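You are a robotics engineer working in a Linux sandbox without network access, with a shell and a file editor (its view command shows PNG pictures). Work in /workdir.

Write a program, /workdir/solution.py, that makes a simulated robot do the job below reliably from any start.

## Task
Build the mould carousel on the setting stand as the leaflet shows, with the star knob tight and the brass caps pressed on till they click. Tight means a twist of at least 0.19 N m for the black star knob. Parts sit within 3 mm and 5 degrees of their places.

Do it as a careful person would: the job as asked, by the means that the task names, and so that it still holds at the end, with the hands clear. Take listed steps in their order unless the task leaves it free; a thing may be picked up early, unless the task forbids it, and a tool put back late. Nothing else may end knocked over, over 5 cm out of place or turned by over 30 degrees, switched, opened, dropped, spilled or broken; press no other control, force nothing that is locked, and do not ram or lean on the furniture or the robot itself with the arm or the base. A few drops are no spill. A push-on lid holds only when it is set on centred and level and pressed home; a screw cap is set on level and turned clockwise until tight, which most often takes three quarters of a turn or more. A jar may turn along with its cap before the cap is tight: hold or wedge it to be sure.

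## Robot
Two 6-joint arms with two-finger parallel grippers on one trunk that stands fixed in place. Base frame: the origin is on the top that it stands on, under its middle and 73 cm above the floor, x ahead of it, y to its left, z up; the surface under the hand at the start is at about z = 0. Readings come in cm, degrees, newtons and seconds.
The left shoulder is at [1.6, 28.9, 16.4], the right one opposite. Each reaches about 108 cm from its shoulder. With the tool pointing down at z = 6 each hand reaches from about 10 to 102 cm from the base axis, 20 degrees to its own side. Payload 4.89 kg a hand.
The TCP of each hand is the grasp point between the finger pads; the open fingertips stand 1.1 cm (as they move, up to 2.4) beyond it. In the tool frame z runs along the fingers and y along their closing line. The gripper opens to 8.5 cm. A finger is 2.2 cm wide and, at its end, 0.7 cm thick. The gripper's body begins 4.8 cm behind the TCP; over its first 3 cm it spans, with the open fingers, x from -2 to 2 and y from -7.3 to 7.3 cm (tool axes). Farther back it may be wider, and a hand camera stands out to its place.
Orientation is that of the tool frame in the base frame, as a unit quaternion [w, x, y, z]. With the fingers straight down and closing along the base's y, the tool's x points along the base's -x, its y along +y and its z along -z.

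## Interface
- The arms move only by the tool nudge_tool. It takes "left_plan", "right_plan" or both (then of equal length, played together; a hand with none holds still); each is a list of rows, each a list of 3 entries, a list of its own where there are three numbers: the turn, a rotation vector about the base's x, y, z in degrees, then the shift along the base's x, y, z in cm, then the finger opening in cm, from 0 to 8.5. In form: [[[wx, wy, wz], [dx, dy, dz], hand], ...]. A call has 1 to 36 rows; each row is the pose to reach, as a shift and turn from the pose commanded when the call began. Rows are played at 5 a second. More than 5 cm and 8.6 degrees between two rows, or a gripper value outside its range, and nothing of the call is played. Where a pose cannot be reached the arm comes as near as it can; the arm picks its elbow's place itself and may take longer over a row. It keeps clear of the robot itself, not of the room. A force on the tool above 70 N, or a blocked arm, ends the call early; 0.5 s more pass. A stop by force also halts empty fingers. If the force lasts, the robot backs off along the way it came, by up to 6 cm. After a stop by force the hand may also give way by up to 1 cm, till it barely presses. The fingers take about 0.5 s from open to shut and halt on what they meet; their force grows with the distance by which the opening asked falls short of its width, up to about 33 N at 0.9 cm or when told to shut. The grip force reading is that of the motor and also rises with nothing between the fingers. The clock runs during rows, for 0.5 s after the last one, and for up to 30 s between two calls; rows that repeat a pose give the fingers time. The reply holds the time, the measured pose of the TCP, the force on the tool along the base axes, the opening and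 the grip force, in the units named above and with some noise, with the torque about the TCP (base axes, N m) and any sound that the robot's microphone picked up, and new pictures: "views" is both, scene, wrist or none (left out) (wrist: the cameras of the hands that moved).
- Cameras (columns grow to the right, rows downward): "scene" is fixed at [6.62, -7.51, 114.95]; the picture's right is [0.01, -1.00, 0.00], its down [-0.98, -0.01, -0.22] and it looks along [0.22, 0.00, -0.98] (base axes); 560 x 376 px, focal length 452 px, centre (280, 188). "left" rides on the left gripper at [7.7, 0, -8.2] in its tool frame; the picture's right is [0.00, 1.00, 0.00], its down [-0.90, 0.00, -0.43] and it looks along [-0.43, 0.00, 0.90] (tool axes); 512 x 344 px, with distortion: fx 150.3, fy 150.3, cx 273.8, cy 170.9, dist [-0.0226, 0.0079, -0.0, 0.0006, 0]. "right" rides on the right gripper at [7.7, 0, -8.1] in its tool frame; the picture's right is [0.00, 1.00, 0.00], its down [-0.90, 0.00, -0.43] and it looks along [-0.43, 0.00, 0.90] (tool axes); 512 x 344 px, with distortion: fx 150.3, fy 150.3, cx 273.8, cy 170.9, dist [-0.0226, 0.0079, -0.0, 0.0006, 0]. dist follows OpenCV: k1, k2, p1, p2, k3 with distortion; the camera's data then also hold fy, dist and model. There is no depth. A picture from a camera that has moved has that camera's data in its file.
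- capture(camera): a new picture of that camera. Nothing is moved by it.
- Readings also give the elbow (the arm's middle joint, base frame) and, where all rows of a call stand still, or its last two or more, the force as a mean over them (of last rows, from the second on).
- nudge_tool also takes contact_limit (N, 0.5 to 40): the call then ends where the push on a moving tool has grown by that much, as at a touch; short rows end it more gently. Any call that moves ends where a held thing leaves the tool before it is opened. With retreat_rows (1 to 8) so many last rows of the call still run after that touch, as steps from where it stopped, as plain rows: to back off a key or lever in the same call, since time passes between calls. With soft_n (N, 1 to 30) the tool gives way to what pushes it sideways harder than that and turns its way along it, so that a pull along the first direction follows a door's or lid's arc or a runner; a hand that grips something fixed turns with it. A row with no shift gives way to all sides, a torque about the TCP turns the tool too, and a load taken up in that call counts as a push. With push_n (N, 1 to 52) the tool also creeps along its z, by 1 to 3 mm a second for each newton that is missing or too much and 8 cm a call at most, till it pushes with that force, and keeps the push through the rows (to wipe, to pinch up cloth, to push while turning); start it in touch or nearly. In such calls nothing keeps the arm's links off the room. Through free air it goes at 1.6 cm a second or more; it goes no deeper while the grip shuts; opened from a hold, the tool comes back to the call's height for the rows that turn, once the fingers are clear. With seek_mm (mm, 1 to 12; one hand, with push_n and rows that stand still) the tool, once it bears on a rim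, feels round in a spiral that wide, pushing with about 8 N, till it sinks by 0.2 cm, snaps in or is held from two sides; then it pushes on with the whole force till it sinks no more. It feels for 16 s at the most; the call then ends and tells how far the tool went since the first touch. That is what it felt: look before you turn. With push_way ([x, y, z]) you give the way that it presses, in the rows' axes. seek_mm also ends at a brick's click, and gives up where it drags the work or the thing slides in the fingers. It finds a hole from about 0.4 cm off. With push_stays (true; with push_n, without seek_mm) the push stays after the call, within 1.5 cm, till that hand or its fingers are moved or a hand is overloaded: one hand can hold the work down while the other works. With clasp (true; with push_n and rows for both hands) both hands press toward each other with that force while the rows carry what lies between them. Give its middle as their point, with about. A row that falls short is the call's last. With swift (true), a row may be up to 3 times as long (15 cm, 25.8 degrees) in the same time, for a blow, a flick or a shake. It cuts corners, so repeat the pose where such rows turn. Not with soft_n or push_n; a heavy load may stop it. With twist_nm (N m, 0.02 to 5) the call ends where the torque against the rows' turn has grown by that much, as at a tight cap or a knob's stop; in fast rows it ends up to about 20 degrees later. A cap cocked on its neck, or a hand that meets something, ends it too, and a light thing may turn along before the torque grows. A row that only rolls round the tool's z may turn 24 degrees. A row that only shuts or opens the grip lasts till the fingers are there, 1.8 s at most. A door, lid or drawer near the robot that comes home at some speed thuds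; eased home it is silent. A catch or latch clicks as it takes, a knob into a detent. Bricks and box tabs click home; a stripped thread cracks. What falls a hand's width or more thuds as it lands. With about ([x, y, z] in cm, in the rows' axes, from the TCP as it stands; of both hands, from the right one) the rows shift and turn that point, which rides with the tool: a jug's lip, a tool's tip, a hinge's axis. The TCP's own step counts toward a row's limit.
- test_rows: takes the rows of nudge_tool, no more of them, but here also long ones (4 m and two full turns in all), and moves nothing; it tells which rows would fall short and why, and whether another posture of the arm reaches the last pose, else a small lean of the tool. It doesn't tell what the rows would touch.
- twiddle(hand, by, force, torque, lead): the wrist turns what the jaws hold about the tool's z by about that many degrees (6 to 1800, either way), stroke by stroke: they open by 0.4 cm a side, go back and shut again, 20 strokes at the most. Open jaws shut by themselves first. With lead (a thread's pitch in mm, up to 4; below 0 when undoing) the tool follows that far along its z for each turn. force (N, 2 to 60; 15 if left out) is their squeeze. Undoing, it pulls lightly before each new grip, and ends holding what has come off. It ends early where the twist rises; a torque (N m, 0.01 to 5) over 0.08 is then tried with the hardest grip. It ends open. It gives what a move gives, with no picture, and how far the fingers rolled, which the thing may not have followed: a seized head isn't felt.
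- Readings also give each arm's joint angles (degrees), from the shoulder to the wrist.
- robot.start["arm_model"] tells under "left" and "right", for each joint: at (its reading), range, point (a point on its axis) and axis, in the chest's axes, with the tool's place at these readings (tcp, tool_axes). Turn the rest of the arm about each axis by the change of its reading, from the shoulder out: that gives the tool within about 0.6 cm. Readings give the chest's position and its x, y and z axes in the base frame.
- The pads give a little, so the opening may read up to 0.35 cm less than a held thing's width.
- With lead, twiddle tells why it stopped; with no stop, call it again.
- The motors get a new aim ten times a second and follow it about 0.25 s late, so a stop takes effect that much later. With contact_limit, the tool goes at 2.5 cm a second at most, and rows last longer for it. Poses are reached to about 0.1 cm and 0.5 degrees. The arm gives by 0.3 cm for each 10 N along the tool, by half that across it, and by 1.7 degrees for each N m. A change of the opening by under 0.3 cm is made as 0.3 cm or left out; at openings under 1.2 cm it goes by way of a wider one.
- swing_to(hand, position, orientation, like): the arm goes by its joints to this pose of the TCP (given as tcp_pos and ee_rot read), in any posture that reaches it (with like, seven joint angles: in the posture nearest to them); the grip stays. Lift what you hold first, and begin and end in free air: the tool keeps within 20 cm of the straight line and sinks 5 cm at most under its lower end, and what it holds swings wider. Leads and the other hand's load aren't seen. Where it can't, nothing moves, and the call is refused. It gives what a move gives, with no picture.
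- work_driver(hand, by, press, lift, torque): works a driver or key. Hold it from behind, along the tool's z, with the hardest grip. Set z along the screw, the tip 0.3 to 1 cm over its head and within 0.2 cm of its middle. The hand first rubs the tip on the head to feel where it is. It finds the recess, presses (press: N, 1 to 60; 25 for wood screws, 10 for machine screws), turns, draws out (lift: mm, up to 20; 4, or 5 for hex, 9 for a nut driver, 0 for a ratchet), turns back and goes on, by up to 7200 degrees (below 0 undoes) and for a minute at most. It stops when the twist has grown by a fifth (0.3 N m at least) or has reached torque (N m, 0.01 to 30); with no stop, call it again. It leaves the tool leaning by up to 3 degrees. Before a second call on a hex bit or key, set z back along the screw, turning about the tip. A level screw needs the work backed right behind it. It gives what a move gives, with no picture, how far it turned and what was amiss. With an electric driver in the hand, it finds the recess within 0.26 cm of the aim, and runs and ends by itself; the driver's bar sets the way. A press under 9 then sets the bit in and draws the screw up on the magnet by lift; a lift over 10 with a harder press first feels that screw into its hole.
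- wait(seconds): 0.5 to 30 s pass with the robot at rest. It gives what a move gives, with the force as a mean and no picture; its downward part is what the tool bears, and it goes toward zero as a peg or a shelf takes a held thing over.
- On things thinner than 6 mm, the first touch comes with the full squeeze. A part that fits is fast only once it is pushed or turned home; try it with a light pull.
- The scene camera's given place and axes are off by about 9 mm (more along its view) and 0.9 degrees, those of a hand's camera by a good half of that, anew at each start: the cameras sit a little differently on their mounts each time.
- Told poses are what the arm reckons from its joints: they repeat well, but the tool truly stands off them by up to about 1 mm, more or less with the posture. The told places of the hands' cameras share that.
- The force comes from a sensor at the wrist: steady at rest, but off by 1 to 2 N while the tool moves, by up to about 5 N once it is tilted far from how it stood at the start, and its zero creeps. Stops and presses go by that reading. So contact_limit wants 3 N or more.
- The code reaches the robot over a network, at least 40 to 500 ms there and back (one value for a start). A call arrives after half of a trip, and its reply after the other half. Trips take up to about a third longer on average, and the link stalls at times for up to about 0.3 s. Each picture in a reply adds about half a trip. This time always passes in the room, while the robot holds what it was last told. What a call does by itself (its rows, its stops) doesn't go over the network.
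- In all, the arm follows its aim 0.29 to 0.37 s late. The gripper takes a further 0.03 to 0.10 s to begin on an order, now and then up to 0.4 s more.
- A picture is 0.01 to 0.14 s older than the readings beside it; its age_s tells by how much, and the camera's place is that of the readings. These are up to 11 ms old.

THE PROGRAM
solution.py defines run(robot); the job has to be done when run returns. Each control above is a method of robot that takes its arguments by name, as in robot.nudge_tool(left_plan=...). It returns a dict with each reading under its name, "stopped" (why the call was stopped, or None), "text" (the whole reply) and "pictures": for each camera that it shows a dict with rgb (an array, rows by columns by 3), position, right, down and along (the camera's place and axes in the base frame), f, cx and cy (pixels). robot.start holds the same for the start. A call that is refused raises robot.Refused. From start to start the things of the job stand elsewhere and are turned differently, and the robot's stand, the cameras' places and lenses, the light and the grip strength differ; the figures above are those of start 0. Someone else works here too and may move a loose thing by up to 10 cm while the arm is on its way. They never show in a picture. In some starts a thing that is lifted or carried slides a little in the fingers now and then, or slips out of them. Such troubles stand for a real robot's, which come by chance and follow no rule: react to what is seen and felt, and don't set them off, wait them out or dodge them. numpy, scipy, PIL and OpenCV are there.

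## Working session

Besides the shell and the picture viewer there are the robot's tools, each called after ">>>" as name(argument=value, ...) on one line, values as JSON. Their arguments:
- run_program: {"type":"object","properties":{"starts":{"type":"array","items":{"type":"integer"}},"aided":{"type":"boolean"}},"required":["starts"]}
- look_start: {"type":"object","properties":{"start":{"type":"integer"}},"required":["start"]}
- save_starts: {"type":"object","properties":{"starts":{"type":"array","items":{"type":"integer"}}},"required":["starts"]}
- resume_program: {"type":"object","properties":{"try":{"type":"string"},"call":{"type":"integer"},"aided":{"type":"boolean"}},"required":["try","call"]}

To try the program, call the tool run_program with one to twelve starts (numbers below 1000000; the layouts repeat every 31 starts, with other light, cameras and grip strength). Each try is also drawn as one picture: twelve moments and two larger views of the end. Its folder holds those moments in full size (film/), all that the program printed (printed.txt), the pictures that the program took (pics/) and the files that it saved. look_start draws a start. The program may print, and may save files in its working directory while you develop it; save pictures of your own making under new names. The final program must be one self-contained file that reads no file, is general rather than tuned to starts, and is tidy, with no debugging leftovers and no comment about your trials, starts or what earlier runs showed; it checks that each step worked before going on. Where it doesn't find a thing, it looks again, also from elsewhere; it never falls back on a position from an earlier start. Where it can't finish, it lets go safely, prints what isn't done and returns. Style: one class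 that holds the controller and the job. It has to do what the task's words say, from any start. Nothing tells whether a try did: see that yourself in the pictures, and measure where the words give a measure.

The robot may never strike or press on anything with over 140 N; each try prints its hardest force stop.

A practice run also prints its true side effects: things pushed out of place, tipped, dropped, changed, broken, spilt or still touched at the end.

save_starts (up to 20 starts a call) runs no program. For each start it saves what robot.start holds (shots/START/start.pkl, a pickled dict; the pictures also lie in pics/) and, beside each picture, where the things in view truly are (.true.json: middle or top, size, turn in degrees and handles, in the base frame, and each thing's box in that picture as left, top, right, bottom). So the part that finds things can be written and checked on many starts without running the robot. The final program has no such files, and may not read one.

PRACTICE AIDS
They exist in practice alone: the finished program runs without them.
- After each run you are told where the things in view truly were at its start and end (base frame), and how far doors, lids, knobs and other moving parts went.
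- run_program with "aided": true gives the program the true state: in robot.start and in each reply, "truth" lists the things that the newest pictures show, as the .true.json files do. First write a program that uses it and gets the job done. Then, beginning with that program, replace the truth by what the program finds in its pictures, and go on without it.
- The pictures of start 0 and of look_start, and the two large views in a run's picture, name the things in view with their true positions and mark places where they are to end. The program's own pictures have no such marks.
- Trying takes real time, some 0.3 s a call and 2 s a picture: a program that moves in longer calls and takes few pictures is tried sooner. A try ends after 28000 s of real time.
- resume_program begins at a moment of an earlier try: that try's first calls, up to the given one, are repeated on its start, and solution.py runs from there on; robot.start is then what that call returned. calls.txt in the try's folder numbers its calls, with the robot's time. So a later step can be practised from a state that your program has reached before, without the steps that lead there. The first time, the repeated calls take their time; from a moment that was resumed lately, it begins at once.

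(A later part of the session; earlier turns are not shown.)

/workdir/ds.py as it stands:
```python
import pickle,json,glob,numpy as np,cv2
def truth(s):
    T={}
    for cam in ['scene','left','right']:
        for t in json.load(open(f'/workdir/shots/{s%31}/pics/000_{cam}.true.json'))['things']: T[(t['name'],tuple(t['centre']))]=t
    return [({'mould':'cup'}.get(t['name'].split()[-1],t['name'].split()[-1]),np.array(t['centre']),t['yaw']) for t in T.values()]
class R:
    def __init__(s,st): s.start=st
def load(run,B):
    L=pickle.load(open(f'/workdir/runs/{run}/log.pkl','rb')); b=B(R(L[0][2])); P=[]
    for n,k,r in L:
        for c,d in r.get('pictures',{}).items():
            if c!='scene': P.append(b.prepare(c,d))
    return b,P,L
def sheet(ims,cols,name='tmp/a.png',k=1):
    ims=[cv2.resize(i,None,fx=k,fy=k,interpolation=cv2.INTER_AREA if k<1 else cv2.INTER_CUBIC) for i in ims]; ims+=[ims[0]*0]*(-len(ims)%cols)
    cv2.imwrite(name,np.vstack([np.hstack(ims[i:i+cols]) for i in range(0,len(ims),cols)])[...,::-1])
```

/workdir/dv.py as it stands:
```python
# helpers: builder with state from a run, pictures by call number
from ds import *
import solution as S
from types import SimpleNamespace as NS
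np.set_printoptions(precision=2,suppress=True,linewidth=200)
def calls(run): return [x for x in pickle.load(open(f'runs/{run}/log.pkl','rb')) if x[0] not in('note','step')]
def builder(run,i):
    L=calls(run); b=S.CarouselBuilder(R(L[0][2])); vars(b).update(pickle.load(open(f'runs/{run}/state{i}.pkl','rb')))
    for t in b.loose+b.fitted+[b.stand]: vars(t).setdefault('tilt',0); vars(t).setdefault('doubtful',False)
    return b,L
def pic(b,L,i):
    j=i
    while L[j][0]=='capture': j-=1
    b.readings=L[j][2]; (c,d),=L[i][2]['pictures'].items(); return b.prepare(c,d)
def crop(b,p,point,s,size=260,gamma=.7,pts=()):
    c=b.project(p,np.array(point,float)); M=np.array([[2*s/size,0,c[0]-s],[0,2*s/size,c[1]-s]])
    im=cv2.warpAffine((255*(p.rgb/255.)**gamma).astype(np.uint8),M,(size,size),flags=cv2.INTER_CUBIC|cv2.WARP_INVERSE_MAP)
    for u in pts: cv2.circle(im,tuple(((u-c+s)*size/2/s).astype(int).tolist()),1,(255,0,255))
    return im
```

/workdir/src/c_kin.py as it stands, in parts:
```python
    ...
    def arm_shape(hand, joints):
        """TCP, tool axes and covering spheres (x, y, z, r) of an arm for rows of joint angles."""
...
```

```bash
cd /workdir && python - <<'EOF'
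from dv import *
import re
b,L=builder('010_start13',0); LL=pickle.load(open('runs/012_start13/log.pkl','rb'))
for n,k,r in LL:
    if n=='note':
        if k[0]!='probe': print(k); continue
        tcp,ax,A=b.arm_shape('right',k[3]); A=A[0]; name=k[1]
        wall=not(name.startswith('knee') or name.startswith('wristend 9'))
        d=(A[:,1]-b.side_wall if wall else A[:,2])-A[:,3]; d[:4]=99
        tip=tcp[0]+1.1*ax[0][:,2]
        print(name,'gone %.1f'%k[4],'nearest',d.argmin(),'%.2f'%d.min(),np.degrees(k[3]).round(),re.findall(r'the right [\w ]+ leant.*? N',str(k[5])) or k[5], 'tip %.2f'%(tip[1]-1.1*abs(ax[0][1,0])-b.side_wall) if name=='finger' else '')
EOF
```

```text
('SETBACK', 'knee 4 36 6.70', 'no free way for the right arm')
('SETBACK', 'knee 26 36 3.76', 'stopped in row 30 (right hand): the arm was blocked (forearm on something outside); the commanded pose is now the measured one')
wristend 90 32 7.03 gone 5.0 nearest 36 2.46 [ -4.  44. 137. 242.  23.  95.] ar: 64 N
stops so far: 2
stopped in row 3 (right hand): the arm was blocked (forearm on something outside); the commanded pose is now the measured one 
wristend 19 32 7.16 gone 9.7 nearest 32 -0.87 [-30.  12.  57.  -1.  62.  43.]  16.41]
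chest axes: [[1.0, 0.0, -0.0001], [0.0, 1.0, -0.0002], [0.0001, 0.0002, 1.0]]
hardest press of base, trunk or arm so far: 64 N
stops so far: 2 
wristend 33 32 8.57 gone 11.6 nearest 32 1.39 [-57. -20. 105. -26.  51. -50.] None 
wristend 51 32 5.56 gone 7.6 nearest 32 0.33 [-68.  -3.  44. 201.  79. 148.]  16.41]
chest axes: [[1.0, 0.0, -0.0002], [0.0, 1.0, -0.0003], [0.0002, 0.0003, 1.0]]
hardest press of base, trunk or arm so far: 64 N
stops so far: 2 
wristend 71 32 7.34 gone 7.8 nearest 32 0.90 [-77. -21. 129.  25.  40. 159.] , 0.01, 16.41]
chest axes: [[1.0, 0.0, 0.0], [0.0, 1.0, -0.0005], [0.0, 0.0005, 1.0]]
hardest press of base, trunk or arm so far: 64 N
stops so far: 2 
headend 28 40 4.80 gone 5.8 nearest 40 -0.95 [ -90.  -21.   84.  -15.   64. -109.]  16.41]
chest axes: [[1.0, 0.0, 0.0001], [0.0, 1.0, -0.0001], [-0.0001, 0.0001, 1.0]]
hardest press of base, trunk or arm so far: 64 N
stops so far: 2 
headend 44 40 3.12 gone 4.1 nearest 40 -0.88 [ -72.  -23.  102.   26.   39. -162.]  16.41]
chest axes: [[1.0, 0.0, -0.0003], [0.0, 1.0, -0.0001], [0.0003, 0.0001, 1.0]]
hardest press of base, trunk or arm so far: 64 N
stops so far: 2 
headend 65 40 6.44 gone 7.4 nearest 40 -1.02 [-89. -18. 142.  58.  26. 149.]  [-0.02, -0.0, 16.41]
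chest axes: [[1.0, 0.0, 0.0], [0.0, 1.0, 0.0], [0.0, 0.0, 1.0]]
hardest press of base, trunk or arm so far: 64 N
stops so far: 2 
('SETBACK', 'elbow 29 18 8.48', 'stopped in row 21 (right hand): the arm was blocked; the commanded pose is now the measured one')
elbow 50 18 7.43 gone 10.4 nearest 21 12.27 [ 24. -41.  95.  12.  68.  80.] None 
finger gone 3.0 nearest 44 6.29 [ -31.  -13.  114.  133.  131. -133.] stopped in row 17 (right hand): the force on the tool changed by as much as was asked; the commanded pose now lies on the row's line, as far along as the tool got tip -0.98
```

```bash
cd /workdir && ls && wc -l src/* && cat mk.sh
```

```text
ba.py
base.py
dev1.py
dev2.py
dev3.py
dev_tail.py
ds.py
dv.py
e1.py
e2.py
e3.py
ed.py
fake.py
geo.py
kin.py
lg.py
mk.sh
old_solution.py
pics
pv.py
runs
shots
sm.py
solution.py
src
src_v1
start0
t_aim.py
t_aim2.py
t_ba.py
t_ba2.py
t_col.py
t_det.py
t_feas.py
t_hv.py
t_knob.py
t_lean.py
t_ov.py
t_pl.py
t_r13.py
t_reg.py
t_room.py
t_shape.py
t_why.py
t_world.py
t_x.py
tmp
x1.py
   77 src/a_head.py
   25 src/b_class.py
  124 src/c_kin.py
  219 src/d_move.py
   96 src/e_pic.py
  265 src/f_see.py
  231 src/g_world.py
  167 src/h_pick.py
  238 src/i_fit.py
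 1442 total
#!/bin/bash
cat src/*.py "$@" > solution.py
```

```bash
cd /workdir && cat src/a_head.py src/b_class.py src/c_kin.py
```

```text
"""Builds the mould carousel on its setting stand with two arms and their wrist cameras.

Lengths are in cm, forces in N and angles in degrees (joint angles in radians).
Positions are in the base frame unless a name says otherwise.
"""
from collections import namedtuple
from functools import cache
from types import SimpleNamespace

import cv2
import numpy as np
from scipy import ndimage
from scipy.optimize import least_squares
from scipy.sparse.csgraph import shortest_path
from scipy.spatial import cKDTree
from scipy.spatial.transform import Rotation

UP = np.array([0.0, 0.0, 1.0])
HANDS = ("left", "right")

# The arms. The left one is the mirror image of the right one.
MIRROR = {"left": np.array([1.0, -1.0, 1.0]), "right": np.ones(3)}
SHOULDER = np.array([6.0, -42.0, 16.4])
UPPER_ARM, FOREARM, WRIST_OFFSET, WRIST_LINK, TOOL_LENGTH = 42.5, 39.2, 13.4, 10.0, 24.2
JOINT_RANGE = np.radians([[-167, 167], [-85, 105], [18, 161], [-55, 265], [20, 160], [-170, 170]])
PARKED = np.radians([0, -22, 42, 20, 90, 0])
LENS = np.array([7.7, 0.0, -8.2])
PALM = 4.8
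MAST = np.array([[0, 0, 3, 5.5], [0, 0, 9, 5.5], [5, 0, 13, 4.5], [-2, 0, 16, 5], [-5, 0, 26, 5],
                 [-7, 0, 35, 5], [-9, 0, 44, 5], [-11, 0, 53, 5], [-13, 0, 62, 5], [-14, 0, 71, 6],
                 [-13, 0, 84, 13]], float)

# Least gaps that planned poses keep, and the further gap kept on the way.
WALL_MARGIN, THING_MARGIN, ROBOT_MARGIN, OWN_MARGIN, TRAVEL_MARGIN = 0.9, 0.15, 2.5, 1.2, 1.6
UNSURVEYED_HEIGHT = 27.0
LEAFLET_WIDTH, LEAFLET_LENGTH, LEAFLET_SLOPE = 42.0, 31.0, 60.0

# Views that cover the table: hand, x, distance from the side wall (None: by the right arm's foot), yaw.
SURVEY_VIEWS = [("right", 22, 20, -90), ("right", 42, 18, 0), ("right", 58, 20, -30), ("right", 35, 42, 90),
                ("right", 22, 45, 170), ("left", 50, 88, 0), ("left", 30, 85, 90), ("left", 25, 60, 180),
                ("left", 45, 55, -60), ("left", 25, None, -140)]

# The parts: radius at the foot and at the top, height, radius of the bore, width between the pads,
# height of the fingertips over the foot when held, height of the foot when fitted, and colour.
# A colour is a range of greenness and one of blueness, both as log ratios against the table's tint.
Part = namedtuple("Part", "foot top height bore width hold seat colour")
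GREY = (-0.25, -0.055, -0.17, 0.17)
PARTS = {
    "collar": Part(2.2, 2.14, 1.0, 1.03, 4.4, 0.15, 4.0, (-0.2, 0.05, -2.0, -0.33)),
    "plate": Part(9.33, 9.33, 0.6, 0.0, 4.0, 1.9, 5.0, GREY),
    "sleeve": Part(1.6, 1.56, 3.0, 0.98, 3.2, 1.0, 8.6, (-2.0, -0.14, -3.0, -0.2)),
    "washer": Part(1.9, 1.87, 0.8, 1.02, 3.8, 0.15, 11.6, GREY),
    "knob": Part(2.25, 2.25, 3.2, 0.0, 4.3, 1.2, 12.4, GREY),
    "ring": Part(2.6, 2.55, 0.9, 0.4, 5.2, 0.15, 5.6, (-0.4, 0.05, 0.2, 2.0)),
    "cup": Part(2.3, 1.86, 4.6, 0.38, 4.1, 2.2, 6.5, (-0.11, 0.06, -0.45, -0.12)),
    "cap": Part(1.3, 1.23, 1.4, 0.0, 2.6, 0.25, 11.1, (-0.11, 0.09, -0.7, -0.13)),
    "stand": Part(9.2, 6.5, 0.65, 0.0, 0.0, 0.0, 0.0, GREY),
}
COUNTS = {"collar": 1, "plate": 1, "sleeve": 1, "washer": 1, "knob": 1, "ring": 5, "cup": 5, "cap": 5}

# How a fallen part may lie. For each tilt: the height of its foot's middle, and of the fingertips that take it.
FALLEN = {"sleeve": {90: (1.6, 0.3)}, "cup": {95.5: (2.29, 0.8), 180: (4.6, 2.2)},
          "cap": {90: (1.3, 0.15), 180: (1.4, 0.25)}, "knob": {90: (2.0, 0.6), 180: (3.2, 0.2)}}
HUB_RADIUS, HUB_HEIGHT = 2.0, 3.6
PIN_CIRCLE, PIN_RADIUS, PIN_HEIGHT = 6.6, 0.3, 7.0
INDEX_CIRCLE, INDEX_TOP = 3.5, 6.1
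DISC_RADIUS, DISC_TOP, SPINDLE_RADIUS, SPINDLE_TOP, STUD_RADIUS, STUD_TOP = 4.46, 4.0, 0.9, 11.9, 0.4, 13.15
KNOB_DIP, KNOB_RIM, KNOB_UNDERSIDE, KNOB_HUB, CAP_RIM = 0.38, 2.98, 1.8, 1.3, 1.26
FINGER_HALF_WIDTH, FINGER_GAP = 1.1, 0.8
CLEAR_RADIUS = 13.5
THREAD_PITCH, KNOB_TWIST = 0.125, 0.28
PITCHES, TURNING_PITCHES = (0, -15, 15, -30, 30, -45, 45, 60), np.arange(-40, 71, 5)
FIFTHS = np.arange(5) * 72.0

# An outline's points lie on the top edge, the bottom edge, a mark on either face (such as a bore), or a flank.
TOP_EDGE, BOTTOM_EDGE, MARK, UNDER_MARK, FLANK = range(5)


class Setback(Exception):
    """A step did not work; the message says what was seen or felt."""


class CarouselBuilder:
    """The controller of both arms and the job itself."""

    def __init__(self, robot):
        self.robot = robot
        self.readings = robot.start
        self.random = np.random.default_rng(0)
        self.opening = {hand: 8.5 for hand in HANDS}
        self.mount = {camera: np.zeros(6) for camera in HANDS}
        self.table_tint = {}
        self.back_wall = self.side_wall = None
        self.leaflet = self.clutter = self.stand = None
        self.unseen = self.unseen_origin = None
        self.spindle = {}
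        self.last_seen = None
        self.loose = []
        self.fitted = []
        self.held = None
        self.sounds = []
        self.twist_zero = 0.0
    # ------------------------------------------------------------------ geometry

    @staticmethod
    def turn(rotation_vector):
        return Rotation.from_rotvec(rotation_vector, degrees=True).as_matrix()

    @staticmethod
    def turn_between(before, after):
        return Rotation.from_matrix(after @ before.T).as_rotvec(degrees=True)

    @staticmethod
    def heading(degrees):
        """Level unit vectors in these directions."""
        angle = np.radians(degrees)
        return np.stack([np.cos(angle), np.sin(angle), 0 * angle], -1)

    @staticmethod
    def frame(yaw, tilt=0.0):
        """Axes that are tilted about y and then turned about the vertical."""
        return Rotation.from_euler("ZY", np.stack(np.broadcast_arrays(yaw, tilt), -1), degrees=True).as_matrix()

    @staticmethod
    def yaw_of(axes):
        return np.degrees(np.arctan2(-axes[0, 1], axes[1, 1]))

    @classmethod
    def tool(cls, yaw, pitch=0.0):
        """Tool axes: fingers down, the camera looking toward yaw, leant about the closing line."""
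        return cls.frame(yaw, pitch) * [-1, 1, -1]

    @staticmethod
    def posture(kind, tilt):
        """The heights of a part's foot, and of the fingertips that take it, when it rests at this tilt."""
        return FALLEN[kind][tilt] if tilt else (0.0, PARTS[kind].hold)

    @classmethod
    def middle(cls, thing):
        """The spot on the table under the middle of a thing."""
        return (thing.place + PARTS[thing.kind].height / 2 * cls.frame(thing.yaw, thing.tilt)[:, 2]) * [1, 1, 0]

    @staticmethod
    def extent(thing):
        """Radius and top of an upright cylinder round a thing's middle that covers it."""
        part = PARTS[thing.kind]
        if 0 < thing.tilt < 180:
            return np.hypot(part.foot, part.height / 2) - 0.2, 2 * part.foot
        return part.foot, thing.place[2] + (0 if thing.tilt else part.height)

    @staticmethod
    def fingertip(opening):
        """How far the fingertips stand beyond the TCP at this opening."""
        return np.sqrt(5.75 ** 2 - (opening / 2 - 0.55) ** 2) - 3.3

    @staticmethod
    def arm_shape(hand, joints):
        """TCP, tool axes and covering spheres (x, y, z, r) of an arm for rows of joint angles."""
        pan, lift, elbow_bend, pitch, yaw, roll = np.atleast_2d(joints).T[..., None]
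        ahead = np.hstack([np.cos(pan), np.sin(pan), 0 * pan])
        inward = np.cross(UP, ahead)

        def leaning(angle):
            return np.sin(angle) * ahead + np.cos(angle) * UP

        shoulder = SHOULDER + 0 * ahead
        elbow = shoulder + UPPER_ARM * leaning(lift)
        wrist = elbow + FOREARM * leaning(lift + elbow_bend)
        droop = lift + elbow_bend - pitch
        link = leaning(droop + np.pi / 2)
        z = np.cos(yaw) * inward - np.sin(yaw) * leaning(droop)
        x = -np.cos(roll) * link - np.sin(roll) * np.cross(z, link)
        knee = wrist + WRIST_OFFSET * inward
        head = knee + WRIST_LINK * link
        capsules = [(shoulder - 14 * UP, shoulder - 13 * UP, 7.6, 1),
                    (shoulder - 7 * UP, shoulder + 2 * UP, 6.2, 3),
                    (shoulder + 7 * inward, shoulder + 15.8 * inward, 6.2, 3),
                    (shoulder + 13.8 * inward, elbow + 13.8 * inward, 5.3, 11),
                    (elbow + 2.7 * inward, elbow + 14.7 * inward, 5.8, 3),
                    (elbow + 0.7 * inward, wrist + 0.7 * inward, 4.3, 11),
                    (wrist - 1.3 * inward, wrist + 12.7 * inward, 4.4, 4),
                    (knee - link, head + link, 4.4, 4),
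                    (head - 2 * z, head + 11 * z, 4.4, 5)]
        centres = np.concatenate([a[:, None] + np.linspace(0, 1, n)[:, None] * (b - a)[:, None]
                                  for a, b, _, n in capsules], 1) * MIRROR[hand]
        radii = np.concatenate([[r] * n for _, _, r, n in capsules])
        spheres = np.dstack([centres, np.broadcast_to(radii, centres.shape[:2])])
        tcp, x, z = (v * MIRROR[hand] for v in (head + TOOL_LENGTH * z, x, z))
        return tcp, np.stack([x, np.cross(z, x), z], 2), spheres

    @staticmethod
    def joints_for(hand, tcp, axes):
        """Joint angles for rows of poses; a row is NaN where the pose is out of reach."""
        x, z = (np.reshape(axes, (-1, 3, 3))[:, :, k] * MIRROR[hand] for k in (0, 2))
        head = np.atleast_2d(tcp) * MIRROR[hand] - TOOL_LENGTH * z - SHOULDER

        def dot(a, b):
            return (a * b).sum(1)

        with np.errstate(invalid="ignore"):
            pan = np.arctan2(head[:, 1], head[:, 0]) - np.arcsin(WRIST_OFFSET / np.hypot(*head.T[:2]))
            ahead = np.stack([np.cos(pan), np.sin(pan), 0 * pan], 1)
            yaw = np.arccos(dot(z, np.cross(UP, ahead)))
            droop = np.arctan2(-dot(z, ahead), -z[:, 2])
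            link = np.cos(droop)[:, None] * ahead - np.sin(droop)[:, None] * UP
            out, high = dot(head - WRIST_LINK * link, ahead), (head - WRIST_LINK * link)[:, 2]
            bend = np.arccos((out ** 2 + high ** 2 - UPPER_ARM ** 2 - FOREARM ** 2)
                             / (2 * UPPER_ARM * FOREARM))
            lift = np.arctan2(out, high) - np.arctan2(FOREARM * np.sin(bend),
                                                      UPPER_ARM + FOREARM * np.cos(bend))
            roll = np.arctan2(-dot(x, np.cross(z, link)), -dot(x, link))
        joints = np.stack([pan, lift, bend, lift + bend - droop, yaw, roll], 1)
        joints[~((joints > JOINT_RANGE[:, 0]) & (joints < JOINT_RANGE[:, 1])).all(1)] = np.nan
        return joints

    @classmethod
    def hand_spheres(cls, opening):
        """Spheres (x, y, z, r) in the tool frame that cover the gripper and its camera."""
        tip, half = cls.fingertip(opening), opening / 2
        side = [(x, half + 0.38, tip - h, 0.45) for x in (-0.7, 0, 0.7) for h in (0.4, 1.1, 1.8)]
        side += [(x, half + y, tip - h, r) for x in (-0.55, 0.55)
                 for y, h, r in ((0.7, 2.7, 0.85), (1.1, 3.8, 1.0), (2.2, 5.1, 1.1))]
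        side += [(0, 5.6, -6.6, 1.7), (0, 5.6, -8.8, 1.7), (0, half / 2 + 1.2, -6.2, 2.0)]
        middle = [(0, 0, -6.8, 2.0), (0, 0, -10.2, 4.0), (8.2, 0, -9.3, 3.1), (5, 0, -12.5, 2.3)]
        return np.vstack([side, np.array(side) * [1, -1, 1, 1], middle])
```

```bash
cd /workdir && cat src/d_move.py src/e_pic.py
```

```text
    # ------------------------------------------------------------------ keeping clear

    def room_distance(self, points):
        """Distance of points to the walls and the leaflet."""
        distance = np.minimum(self.back_wall - points[..., 0], points[..., 1] - self.side_wall)
        if self.leaflet is None:
            return distance
        local = (points - self.leaflet.place) @ self.turn(self.leaflet.yaw * UP)
        slope = np.radians(LEAFLET_SLOPE)
        beyond = np.stack([local[..., 2] * np.cos(slope) - local[..., 0] * np.sin(slope),
                           np.abs(local[..., 1]) - LEAFLET_WIDTH / 2], -1)
        above = local[..., 2] - LEAFLET_LENGTH * np.sin(slope)
        beyond[..., 0] = np.maximum(beyond[..., 0], above)
        outside = np.linalg.norm(np.maximum(beyond, 0), axis=-1)
        return np.minimum(distance, outside + np.minimum(beyond.max(-1), 0) + 0.3)

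    def things_distance(self, points, ignore=()):
        """Distance of points to what stands on the table; before the survey, to all it might be."""
        if self.clutter is None:
            return points[..., 2] - UNSURVEYED_HEIGHT
        distance = np.minimum(self.clutter.query(points, distance_upper_bound=12)[0], 12) - 0.7
        for x, y, radius, top in self.posts(ignore):
            aside = np.hypot(points[..., 0] - x, points[..., 1] - y) - radius
            above = points[..., 2] - top
            gap = np.hypot(np.maximum(aside, 0), np.maximum(above, 0))
            distance = np.minimum(distance, gap + np.minimum(np.maximum(aside, above), 0))
        return distance

    def clearance(self, hand, joints, opening, ignore=(), load=None, other=PARKED, floor=-9.0):
        """Room to spare, beyond the least margins, for rows of joint angles (-99: out of reach).

        The fingers and their load have to stay over floor, the bulkier links over the table.
        """
        joints = np.atleast_2d(joints)
        result = np.full(len(joints), -99.0)
        reached = np.isfinite(joints).all(1)
        if not reached.any():
            return result
        tcp, axes, arm = self.arm_shape(hand, joints[reached])

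        def placed(spheres, origin, frame):
            centres = origin[:, None] + np.einsum("nij,kj->nki", frame, spheres[:, :3])
            return np.dstack([centres, np.broadcast_to(spheres[:, 3], centres.shape[:2])])

        def apart(a, b):
            between = np.linalg.norm(a[:, :, None, :3] - b[:, None, :, :3], axis=-1)
            return (between - a[:, :, None, 3] - b[:, None, :, 3]).min((1, 2))

        shape = self.hand_spheres(opening)
        gripper = placed(shape if load is None else np.vstack([shape, load]), tcp, axes)
        other_tcp, other_axes, other_arm = self.arm_shape(self.other(hand), other)
        neighbour = np.hstack([other_arm, placed(self.hand_spheres(8.5), other_tcp, other_axes), MAST[None]])
        moving, front = np.hstack([arm[:, 4:], gripper]), np.hstack([arm[:, 32:], gripper])
        solid = gripper[:, :len(shape)]
        bulky = np.hstack([arm[:, 21:], solid[:, shape[:, 3] > 1]])
        result[reached] = np.min([
            (self.room_distance(moving[..., :3]) - moving[..., 3]).min(1) - WALL_MARGIN,
            (self.things_distance(front[..., :3], ignore) - front[..., 3]).min(1) - THING_MARGIN,
            (bulky[..., 2] - bulky[..., 3]).min(1) - THING_MARGIN,
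            (gripper[..., 2] - gripper[..., 3]).min(1) - floor,
            apart(moving, neighbour) - ROBOT_MARGIN,
            apart(front[:, 4:], arm[:, :18]) - OWN_MARGIN,
            apart(solid, arm[:, 21:33]) - OWN_MARGIN], 0)
        return result

    def route(self, hand, goal):
        """Joint waypoints of a free way to the goal, by a lazily checked roadmap."""
        start = self.joints(hand)
        load = self.load_spheres(hand)

        def room(joints):
            return self.clearance(hand, joints, self.opening[hand], load=load,
                                  other=self.joints(self.other(hand)), floor=1.0)

        tcp, axes, _ = self.arm_shape(hand, [start, goal])
        lifts = np.array([2, 5, 9, 14, 20, 30])[:, None] * UP
        nodes = [self.joints_for(hand, tcp[k] + lifts, axes[k]) for k in (0, 1)]
        for k in (0, 1):
            spread = self.random.normal(0, 1, (40, 3)) * self.random.uniform(2, 14, (40, 1))
            spread[:, 2] = np.abs(spread[:, 2])
            nodes.append(self.joints_for(hand, tcp[k] + spread, axes[k]))
        between = start + self.random.uniform(0, 1, (30, 1)) * (goal - start)
        between[:, :3] += self.random.normal(0, 0.35, (30, 3))
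        between[:, 3] = between[:, 1] + between[:, 2]
        inside = ((between > JOINT_RANGE[:, 0]) & (between < JOINT_RANGE[:, 1])).all(1)
        nodes = np.vstack([start, goal, *nodes, between[inside]])
        spare = np.minimum(room(nodes), TRAVEL_MARGIN)
        keep = (spare > min(spare[:2].min(), TRAVEL_MARGIN - 0.01)) | (np.arange(len(nodes)) < 2)
        nodes, spare = nodes[keep], spare[keep]
        places = self.arm_shape(hand, nodes)[0]
        cost = (np.linalg.norm(places[:, None] - places, axis=2) + 3
                + np.linalg.norm((nodes[:, None] - nodes) * [20, 20, 20, 10, 10, 5], axis=2))
        checked = set()
        for _ in range(400):
            before = shortest_path(cost, indices=0, return_predecessors=True)[1]
            if before[1] < 0:
                break
            way = [1]
            while way[-1]:
                way.append(before[way[-1]])
            for a, b in zip(way, way[1:]):
                if (a, b) in checked:
                    continue
                share = np.linspace(0, 1, int(cost[a, b] / 2) + 4)
                gone = np.linalg.norm(places[a] - places[b]) * share
                need = np.minimum(np.minimum(spare[a] + 0.2 * gone, spare[b] + 0.2 * gone[::-1]),
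                                  TRAVEL_MARGIN if min(a, b) > 1 else max(spare[a], spare[b]))
                if (room(nodes[a] + share[:, None] * (nodes[b] - nodes[a])) < need - 0.25).any():
                    cost[a, b] = cost[b, a] = np.inf
                    break
                checked.add((a, b))
            else:
                return nodes[way[::-1]]
        raise Setback(f"no free way for the {hand} arm")

    # ------------------------------------------------------------------ moving

    @staticmethod
    def other(hand):
        return HANDS[1 - HANDS.index(hand)]

    def pose(self, hand):
        w, x, y, z = self.readings[hand + "_ee_rot"]
        return np.array(self.readings[hand + "_tcp_pos"]), Rotation.from_quat([x, y, z, w]).as_matrix()

    def joints(self, hand):
        return np.radians(np.delete(self.readings[hand + "_joint angles"], 2))

    def play(self, hand, rows, **options):
        """Plays rows of (turn, shift) with the hand's present opening."""
        plan = [[[float(v) for v in turn], [float(v) for v in shift], float(self.opening[hand])]
                for turn, shift in rows]
        try:
            self.readings = self.robot.nudge_tool(**{hand + "_plan": plan}, views="none", **options)
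        except self.robot.Refused as refusal:
            raise Setback(f"a move was refused: {refusal}") from refusal
        if self.readings.get("heard"):
            self.sounds.append(self.readings["heard"])
        return self.readings

    def slide(self, hand, shift, turn=(0, 0, 0), step=4.0, rest=1, **options):
        """Moves straight by this shift and turn, in rows no longer than step."""
        count = int(np.ceil(max(np.linalg.norm(shift) / step, np.linalg.norm(turn) / 8, 1)))
        count = min(count, 36 - rest)
        shares = np.minimum(np.arange(1, count + rest + 1) / count, 1)
        return self.play(hand, [(np.multiply(turn, s), np.multiply(shift, s)) for s in shares], **options)

    def go(self, hand, tcp, axes, within=0.25, step=4.0):
        """Moves straight to a pose near by and corrects until it is reached."""
        for _ in range(4):
            now, now_axes = self.pose(hand)
            shift, turn = tcp - now, self.turn_between(now_axes, axes)
            if np.linalg.norm(shift) < within and np.linalg.norm(turn) < 0.2 + 3 * within:
                return
            if self.slide(hand, shift, turn, step)["stopped"]:
                raise Setback(self.readings["stopped"])
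        if np.linalg.norm(tcp - self.pose(hand)[0]) > 0.3:
            raise Setback(f"the {hand} hand fell short of its pose")

    def follow(self, hand, waypoints):
        """Drives along joint waypoints, in as few calls as the row limits allow."""
        poses = []
        for a, b in zip(waypoints, waypoints[1:]):
            tcp, axes, _ = self.arm_shape(hand, np.linspace(a, b, 30))
            stride = np.linalg.norm(np.diff(tcp, axis=0), axis=1).max() / 4.4
            swing = max(np.linalg.norm(self.turn_between(*pair)) for pair in zip(axes, axes[1:])) / 7.8
            count = int(29 * max(stride, swing)) + 1
            shares = np.minimum(np.arange(1, count + 2) / count, 1)
            poses += zip(*self.arm_shape(hand, a + shares[:, None] * (b - a))[:2])
        while poses:
            now, now_axes = self.pose(hand)
            rows = []
            while poses and len(rows) < 36 and (not rows or np.linalg.norm(rows[-1][0]) < 150):
                tcp, axes = poses.pop(0)
                rows.append((self.turn_between(now_axes, axes), tcp - now))
            if self.play(hand, rows)["stopped"]:
                raise Setback(self.readings["stopped"])
            now, now_axes = self.pose(hand)
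            if np.linalg.norm(tcp - now) > 0.55 or np.linalg.norm(self.turn_between(now_axes, axes)) > 2:
                raise Setback(f"the {hand} arm fell short on its way")

    def parked(self, hand):
        return np.abs(self.joints(hand) - PARKED)[:5].max() < 0.05

    def park(self, hand):
        if not self.parked(hand):
            self.follow(hand, self.route(hand, np.append(PARKED[:5], self.joints(hand)[5] / 2)))

    def travel(self, hand, tcp, axes):
        """Goes to a pose by a free way, with the other arm parked."""
        goal = self.joints_for(hand, tcp, axes)[0]
        if not np.isfinite(goal).all():
            raise Setback(f"a pose is out of the {hand} arm's reach")
        self.park(self.other(hand))
        self.follow(hand, self.route(hand, goal))

    def push(self, hand, force, **options):
        """Creeps along the fingers till the tool pushes with this force."""
        return self.play(hand, [((0, 0, 0), (0, 0, 0))] * (3 if options else 12), push_n=force, **options)

    def set_fingers(self, hand, opening):
        self.opening[hand] = float(np.clip(opening, 0, 8.5))
        self.slide(hand, (0, 0, 0))

    def go_and_look(self, hand, target, yaw, height):
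        """Brings the camera over a spot, as near to the wanted view as it can get; takes a picture."""
        yaws = yaw + np.arange(-180, 180, 20.0)
        offsets = np.vstack([np.zeros(3)] + [r * self.heading(np.arange(0, 360, 45.0)) for r in (5, 10, 17, 26)])
        yaws, offsets = np.repeat(yaws, len(offsets)), np.tile(offsets, (len(yaws), 1))
        order = np.argsort(np.linalg.norm(offsets, axis=1) + 0.15 * np.abs(yaws - yaw))
        places = np.append(target[:2], height) + offsets
        for some in np.array_split(order, 12):
            joints = self.joints_for(hand, places[some], self.tool(yaws[some]))
            free = some[self.clearance(hand, joints, self.opening[hand]) > 1]
            if len(free):
                self.travel(hand, places[free[0]], self.tool(yaws[free[0]]))
                return self.take_picture(hand)
        return None

    # ------------------------------------------------------------------ pictures

    def take_picture(self, hand):
        return self.prepare(hand, self.robot.capture(camera=hand)["pictures"][hand])

    def prepare(self, camera, data):
        """Wraps a picture with its lens data and its colours measured against the table's."""
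        left, _, right = np.linalg.svd(np.stack([data["right"], data["down"], data["along"]], 1))
        picture = SimpleNamespace(
            camera=camera, rgb=data["rgb"], told_place=np.array(data["position"], float),
            told_axes=left @ right, focal=np.array([data["f"], data.get("fy", data["f"])]),
            centre=np.array([data["cx"], data["cy"]]) - 0.5, dist=np.array(data.get("dist", np.zeros(5)), float))
        level = np.log(cv2.GaussianBlur(picture.rgb.astype(np.float32), (0, 0), 1.0) + 4)
        green, blue = level[..., 1] - (level[..., 0] + level[..., 2]) / 2, level[..., 2] - level[..., 0]
        lit = level[..., 1] > np.log(28)
        if camera not in self.table_tint:
            counts, greens, blues = np.histogram2d(green[lit], blue[lit], (60, 70), ((-0.2, 0.4), (-0.5, 0.9)))
            counts = ndimage.gaussian_filter(counts, 1)
            peaks = np.argwhere((counts == ndimage.maximum_filter(counts, 5)) & (counts > 6e-4 * lit.sum()))
            self.table_tint[camera] = greens[peaks[-1, 0]] + 0.005, blues[peaks[-1, 1]] + 0.01
        picture.green, picture.blue = green - self.table_tint[camera][0], blue - self.table_tint[camera][1]
        picture.table = ((np.abs(picture.green) < 0.055) & (np.abs(picture.blue) < 0.11)
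                         & (level[..., 1] > np.log(18)))
        picture.tone = np.sqrt(cv2.GaussianBlur(picture.rgb.astype(np.float32), (0, 0), 0.5) + 1)
        picture.clear = self.past_fingers(picture, self.readings[camera + "_gripper_width"])
        return picture

    def past_fingers(self, picture, opening):
        """The pixels that the gripper does not cover."""
        clear = np.pad(np.ones(np.subtract(picture.rgb.shape[:2], 6), bool), 3)
        tip, half = self.fingertip(opening), opening / 2
        blocks = [(1.3, half - 0.2, half + 1.3, tip + 0.3, tip - 3.8),
                  (1.6, half + 0.3, half + 3.4, tip - 3.3, -6), (2.0, 0, 7.3, -4.0, -6)]
        lean = self.turn([0, -25.5, 0]) @ [[0, -1, 0], [1, 0, 0], [0, 0, 1]]
        in_tool_frame = SimpleNamespace(**{**vars(picture), "told_place": LENS, "told_axes": lean})
        for deep, inner, outer, front, back in blocks:
            for side in (-1, 1):
                clear &= ~self.covered(in_tool_frame, np.array(
                    [[x, side * y, z] for x in (-deep, deep) for y in (inner, outer) for z in (front, back)]))
        return clear

    def covered(self, picture, corners):
        """The pixels that a convex body with these corners covers."""
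        pixels = self.project(picture, corners)
        hull = cv2.convexHull(pixels[pixels[:, 0] > -999].astype(np.int32))
        return cv2.fillConvexPoly(np.zeros(picture.rgb.shape[:2], np.uint8), hull, 1) > 0

    def camera_pose(self, picture, mount=None):
        mount = self.mount[picture.camera] if mount is None else mount
        return picture.told_place + picture.told_axes @ mount[:3], picture.told_axes @ self.turn(mount[3:])

    def project(self, picture, points, mount=None):
        """Pixels (column, row) of points; far off the picture for points beside or behind the lens."""
        place, axes = self.camera_pose(picture, mount)
        local = (points - place) @ axes
        depth = np.maximum(local[..., 2], 0.3 * np.linalg.norm(local, axis=-1) + 1e-6)
        x, y = local[..., 0] / depth, local[..., 1] / depth
        k1, k2, p1, p2, k3 = picture.dist
        r2 = x * x + y * y
        gain = 1 + r2 * (k1 + r2 * (k2 + r2 * k3))
        bent = np.stack([x * gain + 2 * p1 * x * y + p2 * (r2 + 2 * x * x),
                         y * gain + 2 * p2 * x * y + p1 * (r2 + 2 * y * y)], -1)
        return np.where((depth == local[..., 2])[..., None], bent * picture.focal + picture.centre, -999)

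    def back_project(self, picture, pixels, height):
        """The points at this height that these pixels show."""
        place, axes = self.camera_pose(picture)
        flat = ((np.reshape(pixels, (-1, 1, 2)) - picture.centre) / picture.focal).astype(float)
        flat = cv2.undistortPoints(flat, np.eye(3), picture.dist)[:, 0]
        rays = np.column_stack([flat, np.ones(len(flat))]) @ axes.T
        return place + rays * (height - place[2]) / np.minimum(rays[:, 2:], -1e-3)

    @staticmethod
    def sample(image, pixels, outside=0.0):
        """The image's values at these pixels."""
        flat = np.reshape(pixels, (-1, 2)).astype(np.float32)
        padded = np.resize(flat, (len(flat) // 1024 + 1, 1024, 2))
        values = cv2.remap(np.asarray(image, np.float32), padded, None, cv2.INTER_LINEAR,
                           borderValue=(outside,) * 4)
        return values.reshape(-1, *image.shape[2:])[:len(flat)].reshape(pixels.shape[:-1] + image.shape[2:])

    def find_walls(self, pictures):
        """The walls stand at the far and the right edge of the table."""
        xs, ys = np.arange(0, 110, 0.25), np.arange(-130, 20, 0.25)
        ground = np.stack(np.broadcast_arrays(xs[:, None], ys, 0), -1)
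        seen = np.zeros(ground.shape[:2], bool)
        for picture in pictures:
            table = ndimage.binary_opening(picture.table, np.ones((5, 5)))
            place = self.camera_pose(picture)[0]
            near = np.linalg.norm(ground[..., :2] - place[:2], axis=-1) < 1.3 * place[2]
            seen |= near & (self.sample(table, self.project(picture, ground)) > 0.5)
        regions = ndimage.label(seen)[0]
        seen = regions == 1 + np.bincount(regions.ravel())[1:].argmax()
        self.back_wall = xs[np.flatnonzero(seen.sum(1) > 30)[-1]]
        self.side_wall = ys[np.flatnonzero(seen.sum(0) > 60)[0]]
```

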